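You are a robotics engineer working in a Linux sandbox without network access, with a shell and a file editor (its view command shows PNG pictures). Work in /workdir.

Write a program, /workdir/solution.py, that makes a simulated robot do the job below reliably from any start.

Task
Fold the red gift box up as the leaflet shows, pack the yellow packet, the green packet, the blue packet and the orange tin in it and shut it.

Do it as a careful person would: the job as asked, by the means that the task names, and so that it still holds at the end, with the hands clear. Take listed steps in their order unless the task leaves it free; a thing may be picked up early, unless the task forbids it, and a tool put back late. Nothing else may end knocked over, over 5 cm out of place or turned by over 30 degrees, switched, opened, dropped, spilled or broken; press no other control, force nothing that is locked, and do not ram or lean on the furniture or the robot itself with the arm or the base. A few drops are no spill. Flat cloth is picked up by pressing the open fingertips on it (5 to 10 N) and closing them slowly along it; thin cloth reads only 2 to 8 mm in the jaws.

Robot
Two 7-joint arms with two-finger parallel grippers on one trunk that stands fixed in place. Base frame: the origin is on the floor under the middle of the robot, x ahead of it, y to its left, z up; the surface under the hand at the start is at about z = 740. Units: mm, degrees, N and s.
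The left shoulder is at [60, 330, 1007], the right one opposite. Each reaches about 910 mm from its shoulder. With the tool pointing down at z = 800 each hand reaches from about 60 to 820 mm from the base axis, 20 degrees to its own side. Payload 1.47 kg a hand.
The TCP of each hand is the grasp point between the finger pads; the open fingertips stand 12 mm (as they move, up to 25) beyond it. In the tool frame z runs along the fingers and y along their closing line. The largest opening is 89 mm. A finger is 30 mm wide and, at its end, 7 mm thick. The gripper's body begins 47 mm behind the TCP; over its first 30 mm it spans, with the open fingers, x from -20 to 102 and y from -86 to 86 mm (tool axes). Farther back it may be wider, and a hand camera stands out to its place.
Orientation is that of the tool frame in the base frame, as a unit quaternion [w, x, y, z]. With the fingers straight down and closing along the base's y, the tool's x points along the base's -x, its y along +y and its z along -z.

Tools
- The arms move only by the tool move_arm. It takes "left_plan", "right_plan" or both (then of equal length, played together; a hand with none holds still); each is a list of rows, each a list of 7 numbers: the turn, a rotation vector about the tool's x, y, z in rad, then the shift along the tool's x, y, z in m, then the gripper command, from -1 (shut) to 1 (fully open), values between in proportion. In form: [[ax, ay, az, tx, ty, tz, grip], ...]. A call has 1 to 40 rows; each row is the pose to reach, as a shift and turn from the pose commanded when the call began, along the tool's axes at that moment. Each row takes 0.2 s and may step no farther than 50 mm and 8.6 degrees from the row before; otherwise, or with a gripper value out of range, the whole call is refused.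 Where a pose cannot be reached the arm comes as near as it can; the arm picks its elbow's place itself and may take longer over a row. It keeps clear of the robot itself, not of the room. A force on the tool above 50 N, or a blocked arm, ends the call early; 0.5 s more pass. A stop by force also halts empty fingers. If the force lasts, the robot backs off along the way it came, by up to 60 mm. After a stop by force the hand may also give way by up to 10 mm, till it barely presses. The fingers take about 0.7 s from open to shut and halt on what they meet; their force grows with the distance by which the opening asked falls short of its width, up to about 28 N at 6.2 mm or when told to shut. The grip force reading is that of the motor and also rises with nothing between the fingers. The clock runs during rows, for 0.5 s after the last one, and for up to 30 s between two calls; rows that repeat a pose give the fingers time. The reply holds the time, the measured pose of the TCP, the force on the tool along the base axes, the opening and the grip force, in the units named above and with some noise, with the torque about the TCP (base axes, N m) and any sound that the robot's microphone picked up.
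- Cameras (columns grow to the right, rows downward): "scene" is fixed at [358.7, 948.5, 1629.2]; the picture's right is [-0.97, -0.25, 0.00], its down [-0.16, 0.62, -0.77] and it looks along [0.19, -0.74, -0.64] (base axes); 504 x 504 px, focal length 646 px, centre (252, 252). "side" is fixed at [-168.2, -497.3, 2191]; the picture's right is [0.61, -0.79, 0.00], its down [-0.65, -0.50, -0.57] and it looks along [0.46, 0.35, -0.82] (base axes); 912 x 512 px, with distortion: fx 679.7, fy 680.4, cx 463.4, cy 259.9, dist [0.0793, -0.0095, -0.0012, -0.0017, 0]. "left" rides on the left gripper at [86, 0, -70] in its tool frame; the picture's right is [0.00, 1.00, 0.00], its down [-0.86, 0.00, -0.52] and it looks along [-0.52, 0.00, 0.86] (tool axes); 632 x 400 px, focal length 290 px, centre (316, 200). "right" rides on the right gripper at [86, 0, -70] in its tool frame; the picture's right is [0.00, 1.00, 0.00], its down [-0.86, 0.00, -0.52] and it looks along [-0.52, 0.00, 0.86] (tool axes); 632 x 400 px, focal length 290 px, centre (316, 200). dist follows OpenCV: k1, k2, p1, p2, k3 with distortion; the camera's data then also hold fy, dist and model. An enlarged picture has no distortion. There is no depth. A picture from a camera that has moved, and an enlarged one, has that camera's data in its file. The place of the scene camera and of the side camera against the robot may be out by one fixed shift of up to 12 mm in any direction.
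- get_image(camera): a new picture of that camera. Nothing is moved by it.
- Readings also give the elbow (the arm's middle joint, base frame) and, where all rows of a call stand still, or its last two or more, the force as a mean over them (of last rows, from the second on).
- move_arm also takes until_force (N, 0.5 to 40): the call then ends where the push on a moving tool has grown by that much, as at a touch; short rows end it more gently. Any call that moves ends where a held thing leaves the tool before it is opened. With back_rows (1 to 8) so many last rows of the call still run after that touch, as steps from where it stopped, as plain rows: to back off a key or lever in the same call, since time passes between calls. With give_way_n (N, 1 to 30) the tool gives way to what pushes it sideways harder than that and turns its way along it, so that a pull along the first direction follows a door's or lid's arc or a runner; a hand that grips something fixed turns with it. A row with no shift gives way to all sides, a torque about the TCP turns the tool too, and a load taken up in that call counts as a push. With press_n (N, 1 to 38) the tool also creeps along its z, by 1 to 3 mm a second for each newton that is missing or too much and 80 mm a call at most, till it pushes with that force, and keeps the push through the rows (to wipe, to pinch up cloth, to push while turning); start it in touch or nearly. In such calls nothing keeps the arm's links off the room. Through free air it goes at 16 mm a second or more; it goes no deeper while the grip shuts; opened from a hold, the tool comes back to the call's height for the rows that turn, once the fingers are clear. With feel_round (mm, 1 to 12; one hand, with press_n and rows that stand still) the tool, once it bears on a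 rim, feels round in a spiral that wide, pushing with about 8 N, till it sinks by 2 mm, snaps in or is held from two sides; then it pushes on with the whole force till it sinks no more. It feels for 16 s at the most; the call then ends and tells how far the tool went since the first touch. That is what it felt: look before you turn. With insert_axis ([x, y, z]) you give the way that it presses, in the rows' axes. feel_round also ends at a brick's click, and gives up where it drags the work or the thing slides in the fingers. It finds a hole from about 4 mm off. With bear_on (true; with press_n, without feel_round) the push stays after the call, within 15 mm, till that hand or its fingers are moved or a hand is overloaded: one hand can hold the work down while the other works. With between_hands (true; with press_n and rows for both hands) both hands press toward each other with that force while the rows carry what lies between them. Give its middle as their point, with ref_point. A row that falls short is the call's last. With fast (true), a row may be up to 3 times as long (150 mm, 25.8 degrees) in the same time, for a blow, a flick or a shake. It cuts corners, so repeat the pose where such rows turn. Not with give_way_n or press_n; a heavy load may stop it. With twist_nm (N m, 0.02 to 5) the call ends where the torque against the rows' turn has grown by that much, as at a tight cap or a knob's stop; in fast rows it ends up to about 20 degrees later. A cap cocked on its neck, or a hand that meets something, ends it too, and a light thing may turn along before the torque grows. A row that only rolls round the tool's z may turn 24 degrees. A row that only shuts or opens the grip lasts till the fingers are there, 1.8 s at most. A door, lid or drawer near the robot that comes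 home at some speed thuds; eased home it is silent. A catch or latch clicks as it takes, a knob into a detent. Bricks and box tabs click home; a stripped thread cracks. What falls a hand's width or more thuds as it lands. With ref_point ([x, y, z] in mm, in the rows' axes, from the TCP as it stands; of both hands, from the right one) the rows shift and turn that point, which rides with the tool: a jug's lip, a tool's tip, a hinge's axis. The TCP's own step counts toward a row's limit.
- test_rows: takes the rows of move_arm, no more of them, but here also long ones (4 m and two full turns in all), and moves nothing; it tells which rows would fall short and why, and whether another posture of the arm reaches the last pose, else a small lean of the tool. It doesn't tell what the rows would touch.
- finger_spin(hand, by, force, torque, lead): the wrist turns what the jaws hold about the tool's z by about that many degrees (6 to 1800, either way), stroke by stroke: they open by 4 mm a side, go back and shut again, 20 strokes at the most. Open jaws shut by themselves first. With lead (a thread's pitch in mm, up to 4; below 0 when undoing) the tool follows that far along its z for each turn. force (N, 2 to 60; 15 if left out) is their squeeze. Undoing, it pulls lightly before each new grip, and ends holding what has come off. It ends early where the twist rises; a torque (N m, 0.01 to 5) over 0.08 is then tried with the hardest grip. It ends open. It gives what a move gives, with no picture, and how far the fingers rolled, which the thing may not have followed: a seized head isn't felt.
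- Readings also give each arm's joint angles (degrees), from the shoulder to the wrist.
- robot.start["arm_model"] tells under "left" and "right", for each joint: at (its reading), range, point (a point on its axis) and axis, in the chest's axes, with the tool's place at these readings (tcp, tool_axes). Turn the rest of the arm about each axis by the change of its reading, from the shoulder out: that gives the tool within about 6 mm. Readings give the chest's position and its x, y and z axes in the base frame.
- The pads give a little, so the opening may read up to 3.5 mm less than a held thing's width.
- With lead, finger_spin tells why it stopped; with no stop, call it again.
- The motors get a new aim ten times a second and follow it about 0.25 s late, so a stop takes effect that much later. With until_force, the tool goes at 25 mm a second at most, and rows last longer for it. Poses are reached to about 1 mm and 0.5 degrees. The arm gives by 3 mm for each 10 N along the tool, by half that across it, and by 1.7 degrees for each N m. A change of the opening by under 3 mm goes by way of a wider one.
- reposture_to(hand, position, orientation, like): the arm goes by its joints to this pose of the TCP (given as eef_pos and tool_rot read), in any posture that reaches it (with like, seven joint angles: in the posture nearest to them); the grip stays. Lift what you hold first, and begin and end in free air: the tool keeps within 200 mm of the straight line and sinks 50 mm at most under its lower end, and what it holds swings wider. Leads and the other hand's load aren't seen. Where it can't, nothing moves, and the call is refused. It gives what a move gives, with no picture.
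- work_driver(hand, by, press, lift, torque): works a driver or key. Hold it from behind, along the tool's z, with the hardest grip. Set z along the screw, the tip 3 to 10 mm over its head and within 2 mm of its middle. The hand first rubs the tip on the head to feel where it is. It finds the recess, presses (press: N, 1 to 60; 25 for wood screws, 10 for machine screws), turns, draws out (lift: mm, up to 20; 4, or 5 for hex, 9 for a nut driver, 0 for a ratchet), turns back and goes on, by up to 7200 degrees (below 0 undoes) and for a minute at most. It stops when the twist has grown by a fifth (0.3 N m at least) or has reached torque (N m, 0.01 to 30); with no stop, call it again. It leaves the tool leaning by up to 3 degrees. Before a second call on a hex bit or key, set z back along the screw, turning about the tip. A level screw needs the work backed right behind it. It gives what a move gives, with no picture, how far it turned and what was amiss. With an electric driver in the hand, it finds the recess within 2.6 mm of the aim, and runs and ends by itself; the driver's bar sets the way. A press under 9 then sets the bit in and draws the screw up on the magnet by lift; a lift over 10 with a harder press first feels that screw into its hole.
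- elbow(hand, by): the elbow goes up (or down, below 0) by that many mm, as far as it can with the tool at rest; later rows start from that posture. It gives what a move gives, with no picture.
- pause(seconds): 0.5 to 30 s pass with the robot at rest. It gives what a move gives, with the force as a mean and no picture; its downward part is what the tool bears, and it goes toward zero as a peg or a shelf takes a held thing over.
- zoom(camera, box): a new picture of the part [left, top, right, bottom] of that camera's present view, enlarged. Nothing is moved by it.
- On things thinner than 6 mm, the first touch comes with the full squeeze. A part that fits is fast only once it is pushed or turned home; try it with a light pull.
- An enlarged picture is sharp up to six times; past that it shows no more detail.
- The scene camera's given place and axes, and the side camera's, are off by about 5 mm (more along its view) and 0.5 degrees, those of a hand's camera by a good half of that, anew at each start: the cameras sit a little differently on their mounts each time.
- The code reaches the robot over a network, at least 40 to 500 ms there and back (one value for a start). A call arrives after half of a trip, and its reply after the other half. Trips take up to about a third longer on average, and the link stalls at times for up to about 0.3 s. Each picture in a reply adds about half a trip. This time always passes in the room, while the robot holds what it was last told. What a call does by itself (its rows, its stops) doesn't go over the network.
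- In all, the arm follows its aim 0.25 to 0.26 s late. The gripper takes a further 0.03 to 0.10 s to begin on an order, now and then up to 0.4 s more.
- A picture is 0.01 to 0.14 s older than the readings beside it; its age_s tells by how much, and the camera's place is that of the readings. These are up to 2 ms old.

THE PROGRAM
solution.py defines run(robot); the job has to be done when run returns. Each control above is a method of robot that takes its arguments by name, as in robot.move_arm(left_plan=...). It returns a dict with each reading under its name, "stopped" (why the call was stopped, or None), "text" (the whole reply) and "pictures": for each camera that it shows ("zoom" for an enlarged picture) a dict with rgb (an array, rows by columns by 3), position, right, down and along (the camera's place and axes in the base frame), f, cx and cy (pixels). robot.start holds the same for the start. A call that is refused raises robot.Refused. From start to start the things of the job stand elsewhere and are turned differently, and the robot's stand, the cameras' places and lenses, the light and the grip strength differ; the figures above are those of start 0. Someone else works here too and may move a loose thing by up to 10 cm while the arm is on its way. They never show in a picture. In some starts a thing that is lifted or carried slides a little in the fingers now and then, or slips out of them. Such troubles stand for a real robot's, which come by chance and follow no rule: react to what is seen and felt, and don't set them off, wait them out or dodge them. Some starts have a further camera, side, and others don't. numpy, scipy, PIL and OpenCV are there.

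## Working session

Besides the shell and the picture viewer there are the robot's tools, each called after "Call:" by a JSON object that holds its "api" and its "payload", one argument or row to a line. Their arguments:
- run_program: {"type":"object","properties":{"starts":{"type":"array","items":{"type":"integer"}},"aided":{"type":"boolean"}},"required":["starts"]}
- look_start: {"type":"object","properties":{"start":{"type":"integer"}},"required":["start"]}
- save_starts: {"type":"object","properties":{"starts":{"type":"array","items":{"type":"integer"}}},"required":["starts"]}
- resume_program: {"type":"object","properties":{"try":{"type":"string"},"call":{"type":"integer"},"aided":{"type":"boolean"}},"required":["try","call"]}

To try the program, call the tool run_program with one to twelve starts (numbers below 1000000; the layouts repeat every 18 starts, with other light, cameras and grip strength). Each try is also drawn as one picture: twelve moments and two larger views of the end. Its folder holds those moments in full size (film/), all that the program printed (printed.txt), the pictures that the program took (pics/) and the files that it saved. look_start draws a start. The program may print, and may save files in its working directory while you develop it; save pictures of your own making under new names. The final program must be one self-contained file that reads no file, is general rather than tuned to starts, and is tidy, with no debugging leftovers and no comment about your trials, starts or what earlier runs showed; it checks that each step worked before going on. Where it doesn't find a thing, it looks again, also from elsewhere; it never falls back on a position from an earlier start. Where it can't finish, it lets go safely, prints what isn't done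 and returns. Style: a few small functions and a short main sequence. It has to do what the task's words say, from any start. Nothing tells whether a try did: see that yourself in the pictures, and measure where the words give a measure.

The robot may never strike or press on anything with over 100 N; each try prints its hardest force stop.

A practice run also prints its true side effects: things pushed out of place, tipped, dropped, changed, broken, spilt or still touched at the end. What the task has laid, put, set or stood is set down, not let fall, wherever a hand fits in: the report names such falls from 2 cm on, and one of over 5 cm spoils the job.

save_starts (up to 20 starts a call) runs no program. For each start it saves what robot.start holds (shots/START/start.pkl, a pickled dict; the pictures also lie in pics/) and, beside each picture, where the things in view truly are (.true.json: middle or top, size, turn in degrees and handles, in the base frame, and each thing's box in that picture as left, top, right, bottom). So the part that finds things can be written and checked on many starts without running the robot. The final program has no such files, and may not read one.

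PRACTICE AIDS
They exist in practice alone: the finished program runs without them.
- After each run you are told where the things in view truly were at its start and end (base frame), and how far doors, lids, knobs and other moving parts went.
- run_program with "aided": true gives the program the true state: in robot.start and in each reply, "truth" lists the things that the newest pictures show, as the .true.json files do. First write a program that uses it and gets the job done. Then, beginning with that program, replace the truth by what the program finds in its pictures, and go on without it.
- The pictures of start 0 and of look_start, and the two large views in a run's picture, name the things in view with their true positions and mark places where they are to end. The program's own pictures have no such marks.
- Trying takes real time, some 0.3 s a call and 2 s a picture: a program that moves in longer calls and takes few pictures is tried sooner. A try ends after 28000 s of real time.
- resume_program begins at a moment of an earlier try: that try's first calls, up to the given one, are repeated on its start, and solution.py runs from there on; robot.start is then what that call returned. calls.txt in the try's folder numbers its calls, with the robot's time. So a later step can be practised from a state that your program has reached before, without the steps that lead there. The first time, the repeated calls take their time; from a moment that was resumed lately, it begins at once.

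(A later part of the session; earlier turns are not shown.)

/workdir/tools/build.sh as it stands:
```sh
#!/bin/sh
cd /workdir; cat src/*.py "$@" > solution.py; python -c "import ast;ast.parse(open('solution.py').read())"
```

```bash
cd /workdir; tools/build.sh; python tools/names.py; awk 'length>120' solution.py | head; wc -l solution.py; cat src/d_tray.py src/e_lid.py
```

```text
unused local self in _fill
unused local self in _steps
unused local i in _steps
unused local t in _steps
unused local start in travel
unused local end in travel
unused local foot in goods_faces
unused local colour in spot
unused local z in spot
unused local colour in match_area
unused local colour in match_edges
unused local views in note_goods
unused local way in drag
unused local spot in genexpr
unused local lifted in prise
unused local rolling in roll_front
unused local x in genexpr
unused local y in genexpr
unused local angle in genexpr
unused globals ['_', 'run']
1396 solution.py


# ---------------------------------------------------------------- folding the tray

def until(done, act, what, tries=4):
    """Repeats an action till its check passes."""
    for _ in range(tries):
        if done():
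            return
        act()
    if not done():
        raise Failed(what)


def bear_down(rig, side, force):
    """Keeps pressing down with this force, and takes out any sideways pull."""
    for share in (0.5, 1, 1):
        pull = rig.force(side) * [1, 1, 0]
        rig.go(side, *[Way(rig.told(side).tip + GIVE * pull)] * 4, press_n=share * force, bear_on=True)


def hold_floor(rig, side, x=55, y=-15, out=12, back=4, force=27):
    """Pins the floor to the table with shut fingertips; the other hand then looks where the box is."""
    for _ in range(3):
        park(rig, side)
        rig.go(side, Way((side * x, y, 100), tool(side, 270, out, back), 0), Way((side * x, y, 14)))
        rig.go(side, Way((side * x, y, -5)), speed=15, until_force=3)
        if rig.at(side).tip[2] < 10:
            bear_down(rig, side, force)
        look(rig, sides=[-side])
        if np.linalg.norm(rig.at(side).tip - (side * x, y, 3)) < 10 and rig.force(side)[2] > force / 2:
            return
    raise Failed("the box could not be held down")


def let_go(rig, *loose):
    """Takes both hands off the box and measures it."""
    for side in HAND:
        park(rig, side)
    look(rig, *loose)


def prise(rig, side, origin, out, edge, yaw, top, push=12):
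    """Bends a flat panel up by the friction of a finger pad that is pushed against its cut edge.
    edge(angle) is that edge's distance along out from the origin, and its height."""
    def pad(distance, z, lean=0):
        rot = spin(np.cross(out, EZ), lean - 3.6) * tool(side, yaw)
        return Way(origin + out * distance + EZ * z - jaw_axis(rot, out) * 85 / 2, rot, 85)

    def lifted(angle, preload):
        (c, s), (distance, z) = cs(angle), edge(angle)
        return pad(distance - preload * c, max(-3, z - 1.5 - 0.7 * preload * s), 0.08 * angle)

    def load(angle):
        c, s = cs(angle)
        return rig.force(side) @ (c * out + s * EZ)

    rim, preload = edge(0)[0], 8
    rig.go(side, pad(rim + 8, 100), pad(rim + 8, 24))
    rig.go(side, pad(rim + 8, -5), speed=20, until_force=2)
    if rig.at(side).tip[2] > 10:
        return False
    rig.go(side, pad(rim + 6, -3), pad(rim - preload, -3), speed=25)
    for _ in range(3):
        if abs(load(0) - push) > 2:
            preload += np.clip((push - load(0)) / 1.1, -3, 5)
            rig.go(side, pad(rim - preload, -3), speed=25)
    rig.go(side, *[lifted(angle, preload) for angle in range(4, 21, 4)], speed=25)
    if load(14) > 3:
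        preload += np.clip((push - 1 - load(14)) / 1.1, -2, 4)
        rig.go(side, *[lifted(angle, preload) for angle in range(20, top + 1, 5)], speed=25)
    if load(top) < 2:
        return False
    rig.go(side, *[lifted(angle, 0) for angle in range(top - 5, 14, -10)], pad(rim + 8, edge(15)[1] - 5), speed=60)
    return True


def fold_side(rig, side):
    """Folds a side well past upright, since it springs back, while the other hand holds the floor."""
    out, crease, rot = side * EX, np.array([side * 101.5, -15, 0]), tool(side, 180, 3)

    def pushing(angle, lead):
        (c, s), gap = cs(angle), np.interp(angle, [60, 110], [85, 35])
        overlap = np.interp(angle, [15, 90], [8, 10])
        radius, sink = (49, overlap) if angle <= 90 else (49 - overlap, 0)
        pad = crease + out * (radius * c + 1.5 * s - lead) + EZ * max(1, 1.5 + radius * s - 1.5 * c - sink)
        return Way(pad - jaw_axis(rot, out) * gap / 2, rot, gap)

    hold_floor(rig, -side)
    if rig.folds["side", side] > 12:
        rig.go(side, pushing(10, -8)._replace(tip=pushing(10, -8).tip + 100 * EZ))
    elif not prise(rig, side, crease, out, lambda a: (49 * cs(a)[0], 1.5 + 49 * cs(a)[1]), 180, 45):
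        return let_go(rig, ("side", side))
    angles = [*range(15, 60, 5), *range(60, 141, 10)]
    rig.go(side, pushing(10, -8), *[pushing(a, np.interp(a, [15, 50], [4, 1])) for a in angles], speed=50)
    rig.pause(12)
    rig.go(side, *[pushing(a, -2) for a in range(130, 59, -10)], speed=80)
    rig.folds["side", side] = 80
    let_go(rig, ("side", side))


def sweep_ear(rig, side, end):
    """Sweeps an ear of an upright side inward with shut fingers; end is -1 for the front, +1 for the back."""
    def pushing(angle, away=0, z=24):
        (c, s), offset = cs(angle), 16.5 + away
        return Way((side * (103 - 40 * s + offset * c), end * (66 + 40 * c + offset * s), z), tool(side, 270), 0)

    rig.go(side, pushing(0, 14, 100), pushing(0, 14))
    rig.go(side, *[pushing(a) for a in (*range(0, 91, 15), 100, 112, 125, 137, 150)], speed=60)
    rig.pause(4)
    rig.go(side, *[pushing(a) for a in range(150, 59, -15)], speed=80)
    if end < 0:
        rig.go(side, pushing(20), Way((side * 135, -70, 30)), Way((side * 132, -40, 30)))
        rig.go(side, Way((side * 116, -40, 30)), Way((side * 132, -40, 30)), speed=30)
    rig.lift(side)


def fold_front_ear(rig, side):
    hold_floor(rig, -side)
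    sweep_ear(rig, side, -1)
    rig.folds["front ear", side] = 85
    let_go(rig, ("front ear", side), ("side", side))


def front_strip(front, ridge, inner, along, outside):
    """(Y, Z) of a point along the inner wall and off its middle plane, at these angles of the three creases."""
    point, total = np.array([-69, 1.5]), 0
    for angle, length in ((front, 49), (ridge, 7), (inner, along)):
        total += angle
        c, s = cs(total)
        point = point + length * np.array([-c, s])
    return point - outside * np.array([s, c])


def roll_front(rig):
    """Raises the front wall and rolls the inner wall over the ears, between the right hand's fingers."""
    def rolling(front, ridge, inner, back, gap=None, slack=0, outside=5.5):
        rot = tool(RIGHT, 270, 0, back)
        jaw = jaw_axis(rot, EY)
        pad = np.array([25, *front_strip(front, ridge, inner, 34, outside)]) - 3.5 * jaw + 3.5 * rot.apply(EZ)
        gap = (pad[1] + 70.5) / jaw[1] + slack if gap is None else gap
        return Way(pad - jaw * gap / 2, rot, gap)

    rolls = ((84, 38, 38, -20, 21), (84, 46, 45, -20, 19), (84, 53, 52, -20, 15), (85, 58, 56, -20, 9),
             (87, 64, 61, -17, 1), (89, 71, 67, -14, 0))
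    rig.lift(RIGHT, 60)
    if rig.folds["front"] > 25:  # rolled already, but not locked
        rig.go(RIGHT, Way((25, -100, 120), tool(RIGHT, 270, 0, -25), 85), Way((25, -95, 58)))
        rig.go(RIGHT, Way((25, -33, 58)), *[rolling(*pose) for *pose, _ in rolls], speed=40)
        return
    rig.go(RIGHT, Way((25, -195, 60), tool(RIGHT, 270), 0), Way((25, -190, 10), tool(RIGHT, 270, 0, -20)))
    curls = {a: np.interp(a, [0, 15, 90], [14, 25, 30]) for a in range(0, 41, 10)}
    rig.go(RIGHT, *[rolling(a, curl, curl, -20, 0, outside=12 - 0.1625 * a) for a, curl in curls.items()],
           *[rolling(a, 30, 30, -20, gap) for a, gap in ((50, 10), (60, 25), (70, 40), (83, 55))], speed=50)
    rig.go(RIGHT, *[rolling(*pose, slack=slack) for *pose, slack in rolls], speed=40)


def ease(rig, side, gap=None):
    """Takes the load off a hand."""
    for _ in range(2):
        rig.go(side, Way(rig.told(side).tip + 0.65 * GIVE * rig.force(side), gap=gap), STAY, speed=30)


def squeeze_walls(rig):
    """Shuts the fingers on both walls and pulls harder till they lie together. While the ears hold the
    inner wall up, it is pushed down; otherwise its tabs drag on the floor, and it is lifted a little.
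    Tells whether they came together."""
    z, lift = (6, 8) if rig.at(RIGHT).tip[2] < 35 else (15, 0)
    rig.go(RIGHT, Way((25, -55, 17), tool(RIGHT, 270), 32), Way((25, -55, z)), STAY, speed=30)
    rig.go(RIGHT, Way((25, -65.5, z), gap=0), speed=20)
    for pull in (0, 0, 3, 6, 9, 12, 14, 14, 14, 14):
        rig.go(RIGHT, *[Way((25, -65.5 - pull, z + min(pull + 2, lift)))] * 6)
        if rig.gap(RIGHT) < 10.5:
            break
    return rig.gap(RIGHT) < 18


def press_ridge(rig, side, x, y, out):
    """Bears down on the top of the front wall, with the edge of a finger across it."""
    rig.lift(side, 90)
    rig.go(side, Way((side * x, y, 90), tool(side, 180, out), 0), Way((side * x, y, 66)))
    rig.go(side, Way((side * x, y, 45)), speed=15, until_force=3)
    bear_down(rig, side, 35)


def seat_tabs(rig):
    """The left hand bears on the wall while the right one slides down it and leads the tabs to their slots."""
    for _ in range(4):
        ease(rig, RIGHT, 8)
        press_ridge(rig, LEFT, 72, rig.at(RIGHT).tip[1], 22)
        if not rig.clicks:
            rig.go(RIGHT, Way(rig.at(RIGHT).tip * [1, 1, 0] - 8 * EZ), STAY, STAY, STAY, speed=15)
        ease(rig, RIGHT)
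        if rig.clicks:
            return
        rig.lift(LEFT, 70)
        rig.go(RIGHT, Way(gap=0), *[STAY] * 10)


def lock_front(rig):
    """Rolls the front strip up into a double wall and presses its tabs home."""
    def edge(angle):
        return front_strip(0, 0.52 * angle, 0.48 * angle, 46.5, 0) * [-1, 1]

    hold_floor(rig, LEFT, 62, 25, 10, 18, 30)
    if rig.folds["inner"] < 18 and not prise(rig, RIGHT, 10 * EX, -EY, edge, 270, 80):
        return let_go(rig, "inner")
    roll_front(rig)
    if squeeze_walls(rig):
        seat_tabs(rig)
    y = rig.at(RIGHT).tip[1]
    rig.go(RIGHT, Way(gap=min(rig.gap(RIGHT) + 20, 85)), STAY)
    if rig.clicks:
        press_ridge(rig, RIGHT, 62, y, 14)
    rig.move({side: [Way(rig.at(side).tip + h * EZ) for h in (0, 25)] for side in HAND}, speed=40)
    rig.folds.update(zip(("front", "ridge", "inner"), (90, 85, 95) if rig.clicks else (55, 45, 70)))
    rig.folds.update({(name, side): 89 if rig.clicks else 83 for name in ("side", "front ear") for side in HAND})
    let_go(rig, "front")


def grip_wall(rig, side):
    """Pinches the double front wall, with the wrist leaning out of the other hand's way."""
    rot, grip = tool(side, 270, 35), np.array([side * 25, -65.5, 24])
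    for _ in range(3):
        park(rig, side)
        rig.go(side, Way(grip - 90 * rot.apply(EZ), rot, 40), Way(grip))
        rig.go(side, Way(gap=0), STAY, STAY)
        if 6 < rig.gap(side) < 16:
            return
        back_out(rig, side)
        let_go(rig)
    raise Failed("the front wall could not be gripped")


def back_out(rig, side, gap=36, distance=70):
    """Opens the fingers and draws them back along their length."""
    rig.go(side, Way(gap=gap), STAY)
    here = rig.told(side)
    rig.go(side, Way(here.tip - distance * here.rot.apply(EZ)))


def slide(rig, outlines):
    """Slides the tray, held by its wall in the right hand, near to the robot."""
    note_goods(rig, rig.views)
    poses = route(rig, rig.box, outlines, [], max(rig.table.edge + 90, 420))
    rig.go(RIGHT, *[carried(rig, rig.told(RIGHT), rig.box, pose) for pose in poses[2::3]], speed=60, turn=20)
    rig.box = poses[-1]


def fold_back_ear(rig, side):
    grip_wall(rig, -side)
    if side == LEFT:
        slide(rig, [PANELS[name][3] for name in ("floor", "back", "lid", "flap", ("wing", LEFT), ("wing", RIGHT))])
    look(rig, sides=[side])
    sweep_ear(rig, side, 1)
    back_out(rig, -side)
    rig.folds["back ear", side] = 85
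    let_go(rig, ("back ear", side))


def fold_each(rig, name, act, least):
    """Folds the left and the right one of a pair of panels until each stays at the least angle."""
    for side in HAND:
        until(lambda: rig.folds[name, side] > least, lambda: act(rig, side),
              f"the {HAND[side]} {name} does not stay folded")


def fold_tray(rig):
    fold_each(rig, "side", fold_side, 70)
    fold_each(rig, "front ear", fold_front_ear, 68)
    until(lambda: rig.folds["front"] > 80 and rig.clicks, lambda: lock_front(rig), "the front wall is not locked")
    fold_each(rig, "back ear", fold_back_ear, 68)


# ---------------------------------------------------------------- folding and shutting the lid

LID = ("back", "lid", "flap")
WINGS = (("wing", LEFT), ("wing", RIGHT))
UPRIGHT = (68, 24, 0)


def lid_frame(back, lid):
    """The middle of the flap's crease, the way up along the lid, and the way from it into the box."""
    up = np.array([0, *cs(back + lid)])
    return np.array([0, 69, 1.5]) + 49 * np.array([0, *cs(back)]) + 128.5 * up, up, np.cross(EX, up)


def along_panel(side, angle, out, yaw=270):
    """Fingers pointing down along a panel that stands at this angle to the table."""
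    return spin(EX, angle - 90) * tool(side, yaw, out)


def raise_back(rig):
    """Tips the tray so that a finger gets under the flap, and sweeps the back wall upright."""
    def tipped(tilt, point):
        return spin(EX, tilt).apply(point + 70.5 * EY) - 70.5 * EY

    def holding(tilt):
        return Way(tipped(tilt, holder.tip), spin(EX, tilt) * holder.rot)

    def pushing(back, lid, tilt=0, aside=0, off=0):
        c, s = cs(tilt + back + lid)
        tip = tipped(tilt, lid_frame(back, lid)[0]) - (86 + aside) * EX
        tip += (12 - 22 * s) * np.array([0, c, s]) + (30 * max(c, 0) + 14 * s + off) * np.array([0, s, -c])
        return Way(tip, tool(LEFT, 270, 38), 0)

    grip_wall(rig, RIGHT)
    look(rig, sides=[LEFT])
    holder, beside = rig.told(RIGHT), pushing(0, 0, 20, 60)
    rig.go(RIGHT, holding(10), holding(20), turn=20)
    rig.travel(LEFT, beside._replace(tip=beside.tip + 60 * EZ))
    rig.go(LEFT, pushing(0, 0, 20, 40, 14), pushing(0, 0, 20, 0, 14), speed=80)
    rig.move({LEFT: [pushing(0, 0, 20), pushing(16, 3, 10), pushing(32, 6)], RIGHT: [holding(t) for t in (20, 10, 0)]},
             speed=60, turn=12)
    rig.go(LEFT, *[pushing(*folds) for folds in ((46, 8), (60, 10), (75, 12), (90, 14), (90, 24), (90, 33))], speed=80)
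    rig.pause(5)
    rig.go(LEFT, pushing(80, 24), pushing(65, 20), pushing(50, 16), pushing(42, 14, off=10),
           pushing(42, 14, aside=50, off=10), speed=100)
    back_out(rig, RIGHT)
    rig.folds.update(back=46, lid=16)
    let_go(rig, *LID)


def pinching(side, back, lid, flap, along):
    """Fingers astride the flap, their tips this far from its crease; below 0 they reach on over the lid."""
    angle = back + lid + flap
    tip = lid_frame(back, lid)[0] + side * 42 * EX + along * np.array([0, *cs(angle)])
    return Way(tip, along_panel(side, angle, 10), 0)


def pinch_lid(rig, side, folds, along, shut_at=None):
    """Comes down over the flap and shuts on it; tells whether there is card between the fingers."""
    above, way = pinching(side, *folds, 50).tip, pinching(side, *folds, along)
    rig.travel(side, Way(above + side * 110 * EX, along_panel(side, max(sum(folds), 80), 10), 56))
    rig.go(side, Way(above), Way(way.tip), speed=100)
    rig.go(side, pinching(side, *shut_at, along) if shut_at else Way(gap=0), STAY, STAY, speed=50)
    return 1.5 < rig.gap(side) < 6


def sweep_wing(rig, side):
    """Sweeps a wing almost flat against the upright lid, which the other hand holds.
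    The finger's corner stays far out on the wing, so that the push does not twist the lid in that hand."""
    def pushing(angle, radius=30, off=8.5):
        c, s = cs(angle)
        tip = hinge + radius * (side * c * EX + s * inward) + off * (side * s * EX - c * inward)
        return Way(tip, along_panel(side, sum(UPRIGHT), 45, 90), 0)

    look(rig, "back", "lid", sides=[side])
    _, up, inward = lid_frame(*UPRIGHT[:2])
    hinge = rig.at(-side).tip * [0, 1, 1] + side * 97 * EX - 37 * up
    rig.travel(side, pushing(0, 85, 25)._replace(tip=pushing(0, 85, 25).tip + 40 * up))
    rig.go(side, pushing(0, 70, 25), pushing(0, 46, 25))
    rig.go(side, *[pushing(a, np.interp(a, [0, 90, 120], [46, 24, 30])) for a in range(0, 166, 15)], speed=50)
    rig.pause(5)
    rig.go(side, *[pushing(a, off=13.5) for a in range(150, 59, -15)], pushing(60, 40, 35), speed=80)
    rig.go(side, Way(pushing(60, 50, 75).tip + 40 * up))
    rig.folds["wing", side] = 92


def measure_wings(rig):
    """The wings stand out against the table only when seen from the front."""
    rig.travel(LEFT, Way((-20, 20, 230), tool(LEFT, 0, 0, -20), 0))
    values = fit_box(rig.views + [rig.view(LEFT)], rig.box, rig.folds, ("back", "lid", *WINGS))
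    rig.folds.update(zip(WINGS, (0, 0) if values is None else values[5:]))


def fold_wings(rig):
    """Holds the lid upright by its top and sweeps each wing that needs it; the hands take turns at holding."""
    grip_wall(rig, RIGHT)
    look(rig, "back", "lid", sides=[LEFT])
    held = pinch_lid(rig, LEFT, (rig.folds["back"], rig.folds["lid"], 0), -21, (52, 20, 0))
    if held:
        rig.go(LEFT, pinching(LEFT, *UPRIGHT, -21), speed=80)
        rig.folds.update(zip(LID, UPRIGHT))
    back_out(rig, RIGHT)
    if held and rig.folds["wing", RIGHT] < 86:
        sweep_wing(rig, RIGHT)
    if held and rig.folds["wing", LEFT] < 86:
        for side in (RIGHT, LEFT):
            if not pinch_lid(rig, side, UPRIGHT, -21):
                raise Failed("the lid could not be passed from hand to hand")
            back_out(rig, -side, 44, 35)
            rig.go(-side, Way(rig.told(-side).tip - side * 110 * EX))
            if side == RIGHT:
                sweep_wing(rig, LEFT)
    if held:
        rig.go(LEFT, pinching(LEFT, 52, 20, 0, -21), speed=80)
        rig.folds.update(back=46, lid=15)
    rig.go(LEFT, Way(gap=56), STAY)
    rig.go(LEFT, Way(pinching(LEFT, 46, 15, 0, 55).tip, along_panel(LEFT, 80, 10)), speed=100)
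    let_go(rig, *LID)
    measure_wings(rig)


def fold_flap(rig):
    """Pinches the flap and rolls it far over, laying the lid back to let the wrist turn."""
    grip_wall(rig, RIGHT)
    look(rig, "back", "lid", sides=[LEFT])
    if pinch_lid(rig, LEFT, [rig.folds[name] for name in LID], 14):
        rolls = ((36, 18, 45), (24, 13, 85), (13, 8, 120), (6, 4, 137))
        rig.go(LEFT, *[pinching(LEFT, *folds, 14) for folds in rolls if folds[2] > rig.folds["flap"]], speed=100)
        rig.pause(5)
        rig.go(LEFT, pinching(LEFT, 18, 12, 112, 14), pinching(LEFT, 32, 18, 84, 14), speed=100)
        rig.folds.update(back=22, lid=15, flap=80)
    back_out(rig, LEFT, 38, 50)
    back_out(rig, RIGHT)
    let_go(rig, *LID)


def firm_wall(rig):
    """Pinching works the double wall loose, so it is pressed home once more."""
    press_ridge(rig, LEFT, 0, -65.5, 0)
    rig.go(LEFT, *[Way(rig.at(LEFT).tip + h * EZ) for h in (0, 25)], speed=40)
    let_go(rig, *LID)


def fold_lid(rig):
    until(lambda: rig.folds["back"] > 30, lambda: raise_back(rig), "the back wall is not up")
    until(lambda: all(rig.folds[wing] >= 83 for wing in WINGS), lambda: fold_wings(rig),
          "the lid's wings do not stay folded")
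    until(lambda: rig.folds["flap"] > 65, lambda: fold_flap(rig), "the lid's flap does not stay folded")
    firm_wall(rig)


def measure_lid(rig):
    """A lid that is ajar shows against the table when seen across the box."""
    for side in HAND:
        park(rig, side)
    rig.travel(LEFT, Way((-130, -35, 160), tool(LEFT, 0, 25), 0))
    values = fit_box([rig.view(side) for side in HAND], rig.box, {**rig.folds, "back": 88, "lid": 92}, ("back", "lid"))
    if values is not None and values[3] > 78 and values[3:].sum() > 176:
        rig.folds.update(back=88, lid=92)
        park(rig, LEFT)
    else:
        rig.folds.update(back=55, lid=30)
        let_go(rig, *LID)


def shut_lid(rig):
    """The left hand pushes the lid over. The right one holds the front wall down and leads the flap in."""
    def horn(lean, depth):
        return Way(np.array([45, -69, 52 - depth]) - 4.2 * np.array([0, *cs(lean)]), tool(RIGHT, 0, 0, -lean), 0)

    def behind(back, lid, off=15, up=-20):
        return Way(lid_frame(back, lid)[0] + [-50, off, up], tool(LEFT, 270, 15), 0)

    def pushing(angle, off, back=90):
        crease, up, inward = lid_frame(back, angle - back)
        return Way(crease - 50 * EX - 23.5 * up - off * inward)

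    def jammed():
        return np.linalg.norm(rig.force(LEFT)) > 9

    rest = rig.folds["back"], rig.folds["lid"]
    rig.travel(RIGHT, Way((45, -90, 120), tool(RIGHT, 0, 0, -20), 0))
    rig.go(RIGHT, horn(28, -10))
    rig.go(RIGHT, horn(28, 10), speed=15, until_force=3)
    rig.go(RIGHT, horn(28, 13), STAY, speed=20)
    rig.travel(LEFT, behind(*rest, 25, 70))
    rig.go(LEFT, behind(*rest, 25))
    rig.go(LEFT, *[behind(*folds) for folds in ((25, 16), (39, 20), (50, 24), (62, 28)) if sum(folds) > sum(rest)],
           pushing(105, 12, 75), pushing(118, 9, 88), pushing(130, 8), pushing(140, 7), pushing(148, 7), speed=70)
    if not jammed():
        rig.go(RIGHT, horn(20, 11), horn(12, 11), horn(3, 11), turn=15)
        rig.go(LEFT, pushing(154, 6), pushing(160, 6), pushing(167, 6), STAY, speed=20)
    if jammed():
        rig.go(LEFT, *[pushing(angle, 12) for angle in (140, 130, 118)], speed=60)
        rig.lift(LEFT, 230)
    else:
        rig.go(RIGHT, horn(3, -10), horn(20, -40), speed=40)
        rig.go(LEFT, pushing(174, 5), pushing(180, 5), pushing(183.5, 5), STAY, speed=20, until_force=20)
        rig.pause(3)
        rig.go(LEFT, Way(rig.told(LEFT).tip + 12 * EZ), speed=20)
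        rig.go(LEFT, Way(rig.told(LEFT).tip + [0, -50, 90]))
    rig.go(RIGHT, horn(20, -60))
    measure_lid(rig)
```

Call:
{"api": "run_program", "payload": {
  "starts": [109,111,112,113,114,118,119,125,108,110,115,116]
}}

```text
start 109: the program ran to its end; ended at 855 s after 397 calls; force stops 0; side effects: none; picture: runs/077_start109/film.png
truly, at the start (base frame, mm): red gift box middle [545.0, 239.0, 741.0], turned -79.0 degrees; yellow packet middle [440.0, 5.0, 749.0], turned -23.0 degrees; red gift box inside top [547.0, 239.0, 743.0], turned -79.0 degrees; green packet middle [526.0, 14.0, 749.0], turned -80.0 degrees; blue packet middle [667.0, -24.0, 749.0], turned -27.0 degrees; orange tin middle [799.0, 19.0, 749.0], turned -82.0 degrees; red tea plaque middle [434.0, -240.0, 766.0], turned -90.0 degrees; spreader disc middle [464.0, -130.0, 748.0], turned 90.0 degrees; herb basket middle [569.0, -125.0, 767.0], turned 90.0 degrees; red gift box left back ear middle [612.0, 380.0, 741.0], turned to 0.0 degrees (shut 90.0, open 0.0); red gift box left side middle [521.0, 362.0, 741.0], turned to 0.0 degrees (shut 90.0, open 0.0); red gift box back wall middle [637.0, 257.0, 741.0], turned to -0.0 degrees (shut 90.0, open 0.0); red gift box left lid wing middle [704.0, 388.0, 741.0], turned to 0.0 degrees (shut 90.0, open 0.0); red gift box lid middle [724.0, 274.0, 741.0], turned to -0.0 degrees (shut 90.0, open 0.0); red gift box left front ear middle [428.0, 343.0, 741.0], turned to -0.0 degrees (shut 90.0, open 0.0); red gift box front wall middle [453.0, 220.0, 741.0], turned to -0.0 degrees (shut 90.0, open 0.0)
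truly, at the end (base frame, mm): red gift box middle [452.0, 216.0, 741.0], turned -88.0 degrees; yellow packet middle [490.0, 216.0, 752.0], turned -91.0 degrees; red gift box inside top [453.0, 216.0, 743.0], turned -88.0 degrees; green packet middle [451.0, 281.0, 752.0], turned -178.0 degrees; blue packet middle [455.0, 156.0, 752.0], turned 2.0 degrees; orange tin middle [433.0, 216.0, 752.0], turned 39.0 degrees; red gift box left lid wing middle [453.0, 314.0, 772.0], turned to 89.5 degrees (shut 90.0, open 0.0); red gift box right lid wing middle [459.0, 121.0, 772.0], turned to 96.3 degrees (shut 90.0, open 0.0); red gift box left side middle [448.0, 318.0, 766.0], turned to 89.5 degrees (shut 90.0, open 0.0); red gift box right side middle [455.0, 115.0, 766.0], turned to 89.5 degrees (shut 90.0, open 0.0); red gift box left back ear middle [515.0, 293.0, 766.0], turned to 89.4 degrees (shut 90.0, open 0.0); red gift box left front ear middle [383.0, 287.0, 766.0], turned to 89.6 degrees (shut 90.0, open 0.0); red gift box right front ear middle [388.0, 142.0, 766.0], turned to 89.6 degrees (shut 90.0, open 0.0); red gift box right back ear middle [520.0, 144.0, 766.0], turned to 89.4 degrees (shut 90.0, open 0.0); red gift box lid middle [459.0, 217.0, 790.0], turned to 92.9 degrees (shut 90.0, open 0.0); red gift box wall top middle [386.0, 214.0, 790.0], turned to 91.5 degrees (shut 90.0, open 0.0)
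truly, parts that move: red gift box left back ear turns from 90 (shut) to 0 (open) degrees: 0 at the start, -2.8 to 149.7 on the way, 89.4 at the end; red gift box left side turns from 90 (shut) to 0 (open) degrees: 0 at the start, 0 to 135.9 on the way, 89.5 at the end; red gift box back wall turns from 90 (shut) to 0 (open) degrees: -0 at the start, -1.5 to 70.7 on the way, 11.6 at the end; red gift box left lid wing turns from 90 (shut) to 0 (open) degrees: 0 at the start, 0 to 153.1 on the way, 89.5 at the end; red gift box lid turns from 90 (shut) to 0 (open) degrees: -0 at the start, -0.4 to 93 on the way, 92.9 at the end; red gift box left front ear turns from 90 (shut) to 0 (open) degrees: -0 at the start, -2.8 to 148.9 on the way, 89.6 at the end; red gift box front wall turns from 90 (shut) to 0 (open) degrees: -0 at the start, -0.1 to 90.6 on the way, 89.4 at the end; red gift box inner wall turns from 90 (shut) to 0 (open) degrees: -0 at the start, -0 to 109.2 on the way, 87.6 at the end

start 111: the program ran to its end; ended at 929 s after 400 calls; force stops 0; side effects: none; picture: runs/077_start111/film.png
truly, at the start (base frame, mm): red gift box middle [555.0, 78.0, 741.0], turned -87.0 degrees; yellow packet middle [477.0, -179.0, 749.0], turned 141.0 degrees; red gift box inside top [556.0, 79.0, 743.0], turned -87.0 degrees; green packet middle [658.0, -131.0, 749.0], turned -136.0 degrees; blue packet middle [372.0, -101.0, 749.0], turned -69.0 degrees; orange tin middle [794.0, -156.0, 749.0], turned 172.0 degrees; red gift box left front ear middle [453.0, 199.0, 741.0], turned to -0.0 degrees (shut 90.0, open 0.0); red gift box wall top middle [433.0, 72.0, 741.0], turned to -0.0 degrees (shut 90.0, open 0.0); red gift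 box front wall middle [461.0, 73.0, 741.0], turned to -0.0 degrees (shut 90.0, open 0.0); red gift box inner wall middle [406.0, 71.0, 741.0], turned to -0.0 degrees (shut 90.0, open 0.0); red gift box left side middle [548.0, 204.0, 741.0], turned to 0.0 degrees (shut 90.0, open 0.0); herb basket middle [519.0, -275.0, 767.0], turned 90.0 degrees; spreader disc middle [414.0, -280.0, 748.0], turned 90.0 degrees; red gift box right front ear middle [466.0, -52.0, 741.0], turned to -0.0 degrees (shut 90.0, open 0.0); red tea plaque middle [384.0, -390.0, 766.0], turned -90.0 degrees; riser stem middle [634.0, -285.0, 822.0], turned 90.0 degrees
truly, at the end (base frame, mm): red gift box middle [414.0, 113.0, 741.0], turned -88.0 degrees; yellow packet middle [450.0, 111.0, 752.0], turned -88.0 degrees; red gift box inside top [415.0, 113.0, 743.0], turned -88.0 degrees; green packet middle [412.0, 177.0, 752.0], turned 179.0 degrees; blue packet middle [417.0, 50.0, 752.0], turned 2.0 degrees; orange tin middle [396.0, 113.0, 752.0], turned 89.0 degrees; red gift box left lid wing middle [415.0, 211.0, 772.0], turned to 89.3 degrees (shut 90.0, open 0.0); red gift box right lid wing middle [421.0, 18.0, 772.0], turned to 93.6 degrees (shut 90.0, open 0.0); red gift box left side middle [411.0, 215.0, 766.0], turned to 89.5 degrees (shut 90.0, open 0.0); red gift box right side middle [417.0, 12.0, 766.0], turned to 89.5 degrees (shut 90.0, open 0.0); red gift box left back ear middle [477.0, 189.0, 766.0], turned to 89.4 degrees (shut 90.0, open 0.0); red gift box right front ear middle [350.0, 39.0, 766.0], turned to 89.6 degrees (shut 90.0, open 0.0); red gift box left front ear middle [346.0, 184.0, 766.0], turned to 89.6 degrees (shut 90.0, open 0.0); red gift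 box right back ear middle [482.0, 41.0, 766.0], turned to 89.4 degrees (shut 90.0, open 0.0); red gift box lid middle [421.0, 113.0, 790.0], turned to 92.8 degrees (shut 90.0, open 0.0); red gift box wall top middle [348.0, 111.0, 791.0], turned to 89.3 degrees (shut 90.0, open 0.0)
truly, parts that move: red gift box left front ear turns from 90 (shut) to 0 (open) degrees: -0 at the start, -2.7 to 147 on the way, 89.6 at the end; red gift box wall top turns from 90 (shut) to 0 (open) degrees: -0 at the start, -0 to 92.7 on the way, 89.3 at the end; red gift box front wall turns from 90 (shut) to 0 (open) degrees: -0 at the start, -0.2 to 90.8 on the way, 89.4 at the end; red gift box inner wall turns from 90 (shut) to 0 (open) degrees: -0 at the start, -0 to 122.4 on the way, 89.8 at the end; red gift box left side turns from 90 (shut) to 0 (open) degrees: 0 at the start, 0 to 135.8 on the way, 89.5 at the end; red gift box right front ear turns from 90 (shut) to 0 (open) degrees: -0 at the start, -2.1 to 147.7 on the way, 89.6 at the end; red gift box right side turns from 90 (shut) to 0 (open) degrees: 0 at the start, 0 to 135.4 on the way, 89.5 at the end; red gift box left back ear turns from 90 (shut) to 0 (open) degrees: 0 at the start, -2.7 to 151.6 on the way, 89.4 at the end

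start 112: the program ran to its end; ended at 811 s after 398 calls; force stops 0; side effects: none; picture: runs/077_start112/film.png
truly, at the start (base frame, mm): red gift box middle [481.0, 223.0, 741.0], turned -85.0 degrees; yellow packet middle [459.0, -12.0, 749.0], turned 104.0 degrees; red gift box inside top [483.0, 223.0, 743.0], turned -85.0 degrees; green packet middle [567.0, -30.0, 749.0], turned -92.0 degrees; blue packet middle [657.0, -52.0, 749.0], turned -76.0 degrees; orange tin middle [755.0, 28.0, 749.0], turned -158.0 degrees; red tea plaque middle [434.0, -240.0, 766.0], turned -90.0 degrees; spreader disc middle [464.0, -130.0, 748.0], turned 90.0 degrees; herb basket middle [569.0, -125.0, 767.0], turned 90.0 degrees; red gift box front wall middle [388.0, 215.0, 741.0], turned to -0.0 degrees (shut 90.0, open 0.0); red gift box wall top middle [360.0, 213.0, 741.0], turned to -0.0 degrees (shut 90.0, open 0.0); riser stem middle [684.0, -135.0, 822.0], turned 90.0 degrees; red gift box inner wall middle [333.0, 211.0, 741.0], turned to -0.0 degrees (shut 90.0, open 0.0); brass gourd urn middle [586.0, -331.0, 814.0], turned -90.0 degrees; red gift box right front ear middle [397.0, 90.0, 741.0], turned to -0.0 degrees (shut 90.0, open 0.0); red gift box right side middle [492.0, 97.0, 741.0], turned to 0.0 degrees (shut 90.0, open 0.0)
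truly, at the end (base frame, mm): red gift box middle [452.0, 221.0, 741.0], turned -90.0 degrees; yellow packet middle [490.0, 221.0, 752.0], turned -90.0 degrees; red gift box inside top [454.0, 221.0, 743.0], turned -90.0 degrees; green packet middle [455.0, 283.0, 752.0], turned -1.0 degrees; blue packet middle [454.0, 157.0, 752.0], turned 0.0 degrees; orange tin middle [433.0, 221.0, 752.0], turned -24.0 degrees; red gift box left lid wing middle [456.0, 318.0, 772.0], turned to 89.6 degrees (shut 90.0, open 0.0); red gift box right lid wing middle [457.0, 124.0, 772.0], turned to 90.8 degrees (shut 90.0, open 0.0); red gift box left side middle [452.0, 323.0, 766.0], turned to 89.5 degrees (shut 90.0, open 0.0); red gift box right side middle [452.0, 119.0, 766.0], turned to 89.5 degrees (shut 90.0, open 0.0); red gift box left front ear middle [386.0, 293.0, 766.0], turned to 89.6 degrees (shut 90.0, open 0.0); red gift box left back ear middle [518.0, 295.0, 766.0], turned to 89.4 degrees (shut 90.0, open 0.0); red gift box right front ear middle [386.0, 148.0, 766.0], turned to 89.6 degrees (shut 90.0, open 0.0); red gift box right back ear middle [518.0, 147.0, 766.0], turned to 89.4 degrees (shut 90.0, open 0.0); red gift box lid middle [459.0, 221.0, 790.0], turned to 92.7 degrees (shut 90.0, open 0.0); red gift box wall top middle [386.0, 221.0, 790.0], turned to 90.8 degrees (shut 90.0, open 0.0)
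truly, parts that move: red gift box front wall turns from 90 (shut) to 0 (open) degrees: -0 at the start, -0.1 to 90.6 on the way, 89.4 at the end; red gift box wall top turns from 90 (shut) to 0 (open) degrees: -0 at the start, -0 to 97.7 on the way, 90.8 at the end; red gift box inner wall turns from 90 (shut) to 0 (open) degrees: -0 at the start, -0 to 108.4 on the way, 88.4 at the end; red gift box right front ear turns from 90 (shut) to 0 (open) degrees: -0 at the start, -0 to 145.6 on the way, 89.6 at the end; red gift box right side turns from 90 (shut) to 0 (open) degrees: 0 at the start, 0 to 133.9 on the way, 89.5 at the end; red gift box left front ear turns from 90 (shut) to 0 (open) degrees: -0 at the start, -2.4 to 145.5 on the way, 89.6 at the end; red gift box left side turns from 90 (shut) to 0 (open) degrees: 0 at the start, 0 to 135.6 on the way, 89.5 at the end; red gift box back wall turns from 90 (shut) to 0 (open) degrees: -0 at the start, -1.6 to 71.8 on the way, 11.6 at the end

start 113: the program ran to its end; ended at 910 s after 397 calls; force stops 0; side effects: none; picture: runs/077_start113/film.png
truly, at the start (base frame, mm): red gift box middle [522.0, 22.0, 741.0], turned -71.0 degrees; yellow packet middle [602.0, -251.0, 749.0], turned -153.0 degrees; red gift box inside top [524.0, 22.0, 743.0], turned -71.0 degrees; green packet middle [444.0, -214.0, 749.0], turned 119.0 degrees; blue packet middle [797.0, -242.0, 749.0], turned 29.0 degrees; orange tin middle [741.0, -157.0, 749.0], turned 169.0 degrees; red gift box left side middle [482.0, 141.0, 741.0], turned to 0.0 degrees (shut 90.0, open 0.0); red gift box left front ear middle [392.0, 111.0, 741.0], turned to -0.0 degrees (shut 90.0, open 0.0); red gift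 box front wall middle [433.0, -8.0, 741.0], turned to -0.0 degrees (shut 90.0, open 0.0); red gift box left back ear middle [570.0, 171.0, 741.0], turned to 0.0 degrees (shut 90.0, open 0.0); red gift box wall top middle [407.0, -17.0, 741.0], turned to -0.0 degrees (shut 90.0, open 0.0); red gift box inner wall middle [381.0, -26.0, 741.0], turned to -0.0 degrees (shut 90.0, open 0.0); red gift box back wall middle [611.0, 52.0, 741.0], turned to -0.0 degrees (shut 90.0, open 0.0); spreader disc middle [414.0, -330.0, 748.0], turned 90.0 degrees; herb basket middle [519.0, -325.0, 767.0], turned 90.0 degrees; red gift box right front ear middle [473.0, -128.0, 741.0], turned to -0.0 degrees (shut 90.0, open 0.0)
truly, at the end (base frame, mm): red gift box middle [418.0, 105.0, 741.0], turned -89.0 degrees; yellow packet middle [455.0, 114.0, 752.0], turned 88.0 degrees; red gift box inside top [420.0, 105.0, 743.0], turned -89.0 degrees; green packet middle [421.0, 171.0, 752.0], turned -177.0 degrees; blue packet middle [422.0, 42.0, 752.0], turned 2.0 degrees; orange tin middle [398.0, 104.0, 752.0], turned -131.0 degrees; red gift box left lid wing middle [420.0, 201.0, 772.0], turned to 93.8 degrees (shut 90.0, open 0.0); red gift box right lid wing middle [425.0, 9.0, 772.0], turned to 91.8 degrees (shut 90.0, open 0.0); red gift box left side middle [416.0, 207.0, 766.0], turned to 89.5 degrees (shut 90.0, open 0.0); red gift box right side middle [421.0, 4.0, 766.0], turned to 89.5 degrees (shut 90.0, open 0.0); red gift box left back ear middle [483.0, 181.0, 766.0], turned to 89.4 degrees (shut 90.0, open 0.0); red gift box left front ear middle [351.0, 176.0, 766.0], turned to 89.6 degrees (shut 90.0, open 0.0); red gift box right back ear middle [486.0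, 33.0, 766.0], turned to 89.4 degrees (shut 90.0, open 0.0); red gift box right front ear middle [354.0, 31.0, 766.0], turned to 89.6 degrees (shut 90.0, open 0.0); red gift box lid middle [426.0, 105.0, 790.0], turned to 92.6 degrees (shut 90.0, open 0.0); red gift box wall top middle [352.0, 104.0, 790.0], turned to 90.9 degrees (shut 90.0, open 0.0)
truly, parts that move: red gift box left side turns from 90 (shut) to 0 (open) degrees: 0 at the start, 0 to 134.5 on the way, 89.5 at the end; red gift box left front ear turns from 90 (shut) to 0 (open) degrees: -0 at the start, -0.7 to 147.3 on the way, 89.6 at the end; red gift box front wall turns from 90 (shut) to 0 (open) degrees: -0 at the start, -0.1 to 90.6 on the way, 89.4 at the end; red gift box left back ear turns from 90 (shut) to 0 (open) degrees: 0 at the start, -0.7 to 153.6 on the way, 89.4 at the end; red gift box wall top turns from 90 (shut) to 0 (open) degrees: -0 at the start, -0.1 to 98.5 on the way, 90.9 at the end; red gift box inner wall turns from 90 (shut) to 0 (open) degrees: -0 at the start, -0 to 109.5 on the way, 88.2 at the end; red gift box back wall turns from 90 (shut) to 0 (open) degrees: -0 at the start, -1.6 to 70.2 on the way, 14.1 at the end; red gift box right front ear turns from 90 (shut) to 0 (open) degrees: -0 at the start, -1.1 to 146.9 on the way, 89.6 at the end

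start 114: the program ran to its end; ended at 909 s after 385 calls; force stops 0; side effects: none; picture: runs/077_start114/film.png
truly, at the start (base frame, mm): red gift box middle [467.0, 225.0, 741.0], turned -85.0 degrees; yellow packet middle [383.0, -18.0, 749.0], turned 157.0 degrees; red gift box inside top [468.0, 226.0, 743.0], turned -85.0 degrees; green packet middle [509.0, 8.0, 749.0], turned 54.0 degrees; blue packet middle [634.0, 36.0, 749.0], turned -66.0 degrees; orange tin middle [734.0, 31.0, 749.0], turned -49.0 degrees; herb basket middle [519.0, -125.0, 767.0], turned 90.0 degrees; spreader disc middle [414.0, -130.0, 748.0], turned 90.0 degrees; red tea plaque middle [384.0, -240.0, 766.0], turned -90.0 degrees; riser stem middle [634.0, -135.0, 822.0], turned 90.0 degrees; red gift box front wall middle [373.0, 217.0, 741.0], turned to -0.0 degrees (shut 90.0, open 0.0); red gift box wall top middle [346.0, 215.0, 741.0], turned to -0.0 degrees (shut 90.0, open 0.0); red gift box inner wall middle [318.0, 212.0, 741.0], turned to -0.0 degrees (shut 90.0, open 0.0); red gift box left front ear middle [361.0, 343.0, 741.0], turned to -0.0 degrees (shut 90.0, open 0.0); red gift box right side middle [478.0, 100.0, 741.0], turned to 0.0 degrees (shut 90.0, open 0.0); red gift box right front ear middle [383.0, 92.0, 741.0], turned to -0.0 degrees (shut 90.0, open 0.0)
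truly, at the end (base frame, mm): red gift box middle [415.0, 231.0, 741.0], turned -90.0 degrees; yellow packet middle [449.0, 230.0, 752.0], turned -90.0 degrees; red gift box inside top [417.0, 231.0, 743.0], turned -90.0 degrees; green packet middle [415.0, 295.0, 752.0], turned -180.0 degrees; blue packet middle [415.0, 168.0, 752.0], turned -177.0 degrees; orange tin middle [394.0, 231.0, 752.0], turned 76.0 degrees; red gift box left lid wing middle [419.0, 328.0, 772.0], turned to 91.3 degrees (shut 90.0, open 0.0); red gift box right lid wing middle [419.0, 134.0, 772.0], turned to 90.1 degrees (shut 90.0, open 0.0); red gift box left side middle [415.0, 333.0, 766.0], turned to 89.5 degrees (shut 90.0, open 0.0); red gift box right side middle [415.0, 129.0, 766.0], turned to 89.5 degrees (shut 90.0, open 0.0); red gift box left back ear middle [481.0, 305.0, 766.0], turned to 89.4 degrees (shut 90.0, open 0.0); red gift box left front ear middle [349.0, 304.0, 766.0], turned to 89.6 degrees (shut 90.0, open 0.0); red gift box right front ear middle [349.0, 159.0, 766.0], turned to 89.6 degrees (shut 90.0, open 0.0); red gift box right back ear middle [481.0, 157.0, 766.0], turned to 89.4 degrees (shut 90.0, open 0.0); red gift box lid middle [422.0, 231.0, 790.0], turned to 92.8 degrees (shut 90.0, open 0.0); red gift box wall top middle [349.0, 231.0, 791.0], turned to 88.9 degrees (shut 90.0, open 0.0)
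truly, parts that move: red gift box front wall turns from 90 (shut) to 0 (open) degrees: -0 at the start, -0.1 to 90.8 on the way, 89.4 at the end; red gift box wall top turns from 90 (shut) to 0 (open) degrees: -0 at the start, -0 to 93.5 on the way, 88.9 at the end; red gift box inner wall turns from 90 (shut) to 0 (open) degrees: -0 at the start, -0 to 123.3 on the way, 90.2 at the end; red gift box left front ear turns from 90 (shut) to 0 (open) degrees: -0 at the start, -2.8 to 146.9 on the way, 89.6 at the end; red gift box right side turns from 90 (shut) to 0 (open) degrees: 0 at the start, 0 to 135.9 on the way, 89.5 at the end; red gift box right front ear turns from 90 (shut) to 0 (open) degrees: -0 at the start, -3 to 146.8 on the way, 89.6 at the end; red gift box left side turns from 90 (shut) to 0 (open) degrees: 0 at the start, 0 to 135.8 on the way, 89.5 at the end; red gift box back wall turns from 90 (shut) to 0 (open) degrees: -0 at the start, -1.5 to 70.9 on the way, 11.7 at the end

start 118: the program ran to its end; ended at 946 s after 392 calls; force stops 0; side effects: none; picture: runs/077_start118/film.png
truly, at the start (base frame, mm): red gift box middle [512.0, 142.0, 741.0], turned -69.0 degrees; yellow packet middle [373.0, -112.0, 749.0], turned -93.0 degrees; red gift box inside top [513.0, 142.0, 743.0], turned -69.0 degrees; green packet middle [457.0, -109.0, 749.0], turned -110.0 degrees; blue packet middle [558.0, -121.0, 749.0], turned 125.0 degrees; orange tin middle [770.0, -76.0, 749.0], turned -127.0 degrees; riser stem middle [584.0, -235.0, 822.0], turned 90.0 degrees; herb basket middle [469.0, -225.0, 767.0], turned 90.0 degrees; brass gourd urn middle [486.0, -431.0, 814.0], turned -90.0 degrees; red gift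 box front wall middle [424.0, 108.0, 741.0], turned to -0.0 degrees (shut 90.0, open 0.0); spreader disc middle [364.0, -230.0, 748.0], turned 90.0 degrees; red gift box wall top middle [398.0, 98.0, 741.0], turned to -0.0 degrees (shut 90.0, open 0.0); red gift box left front ear middle [378.0, 225.0, 741.0], turned to -0.0 degrees (shut 90.0, open 0.0); gourd urn leaflet middle [783.0, -425.0, 873.0], turned -90.0 degrees; red gift box inner wall middle [373.0, 88.0, 741.0], turned to -0.0 degrees (shut 90.0, open 0.0); red gift box left side middle [467.0, 260.0, 741.0], turned to 0.0 degrees (shut 90.0, open 0.0)
truly, at the end (base frame, mm): red gift box middle [413.0, 139.0, 741.0], turned -90.0 degrees; yellow packet middle [450.0, 139.0, 752.0], turned 90.0 degrees; red gift box inside top [415.0, 139.0, 743.0], turned -90.0 degrees; green packet middle [414.0, 202.0, 752.0], turned 0.0 degrees; blue packet middle [414.0, 75.0, 752.0], turned 179.0 degrees; orange tin middle [394.0, 138.0, 752.0], turned 6.0 degrees; red gift box left lid wing middle [418.0, 236.0, 772.0], turned to 92.1 degrees (shut 90.0, open 0.0); red gift box right lid wing middle [417.0, 43.0, 772.0], turned to 91.1 degrees (shut 90.0, open 0.0); red gift box left side middle [414.0, 241.0, 766.0], turned to 89.5 degrees (shut 90.0, open 0.0); red gift box right side middle [412.0, 38.0, 766.0], turned to 89.5 degrees (shut 90.0, open 0.0); red gift box left back ear middle [480.0, 213.0, 766.0], turned to 89.4 degrees (shut 90.0, open 0.0); red gift box left front ear middle [348.0, 212.0, 766.0], turned to 89.6 degrees (shut 90.0, open 0.0); red gift box right front ear middle [347.0, 67.0, 766.0], turned to 89.6 degrees (shut 90.0, open 0.0); red gift box right back ear middle [479.0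, 65.0, 766.0], turned to 89.4 degrees (shut 90.0, open 0.0); red gift box lid middle [420.0, 139.0, 790.0], turned to 92.7 degrees (shut 90.0, open 0.0); red gift box wall top middle [347.0, 140.0, 791.0], turned to 89.5 degrees (shut 90.0, open 0.0)
truly, parts that move: red gift box front wall turns from 90 (shut) to 0 (open) degrees: -0 at the start, -0.1 to 90.7 on the way, 89.4 at the end; red gift box wall top turns from 90 (shut) to 0 (open) degrees: -0 at the start, -0.1 to 92.8 on the way, 89.5 at the end; red gift box left front ear turns from 90 (shut) to 0 (open) degrees: -0 at the start, -3.9 to 147.5 on the way, 89.6 at the end; red gift box inner wall turns from 90 (shut) to 0 (open) degrees: -0 at the start, -0 to 123.5 on the way, 89.7 at the end; red gift box left side turns from 90 (shut) to 0 (open) degrees: 0 at the start, 0 to 136.4 on the way, 89.5 at the end; red gift box left back ear turns from 90 (shut) to 0 (open) degrees: 0 at the start, -3.9 to 151.2 on the way, 89.4 at the end; red gift box right front ear turns from 90 (shut) to 0 (open) degrees: -0 at the start, -1.4 to 147.5 on the way, 89.6 at the end; red gift box left lid wing turns from 90 (shut) to 0 (open) degrees: 0 at the start, -0.1 to 157.4 on the way, 92.1 at the end

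start 119: the program ran to its end; ended at 918 s after 395 calls; force stops 0; side effects: none; picture: runs/077_start119/film.png
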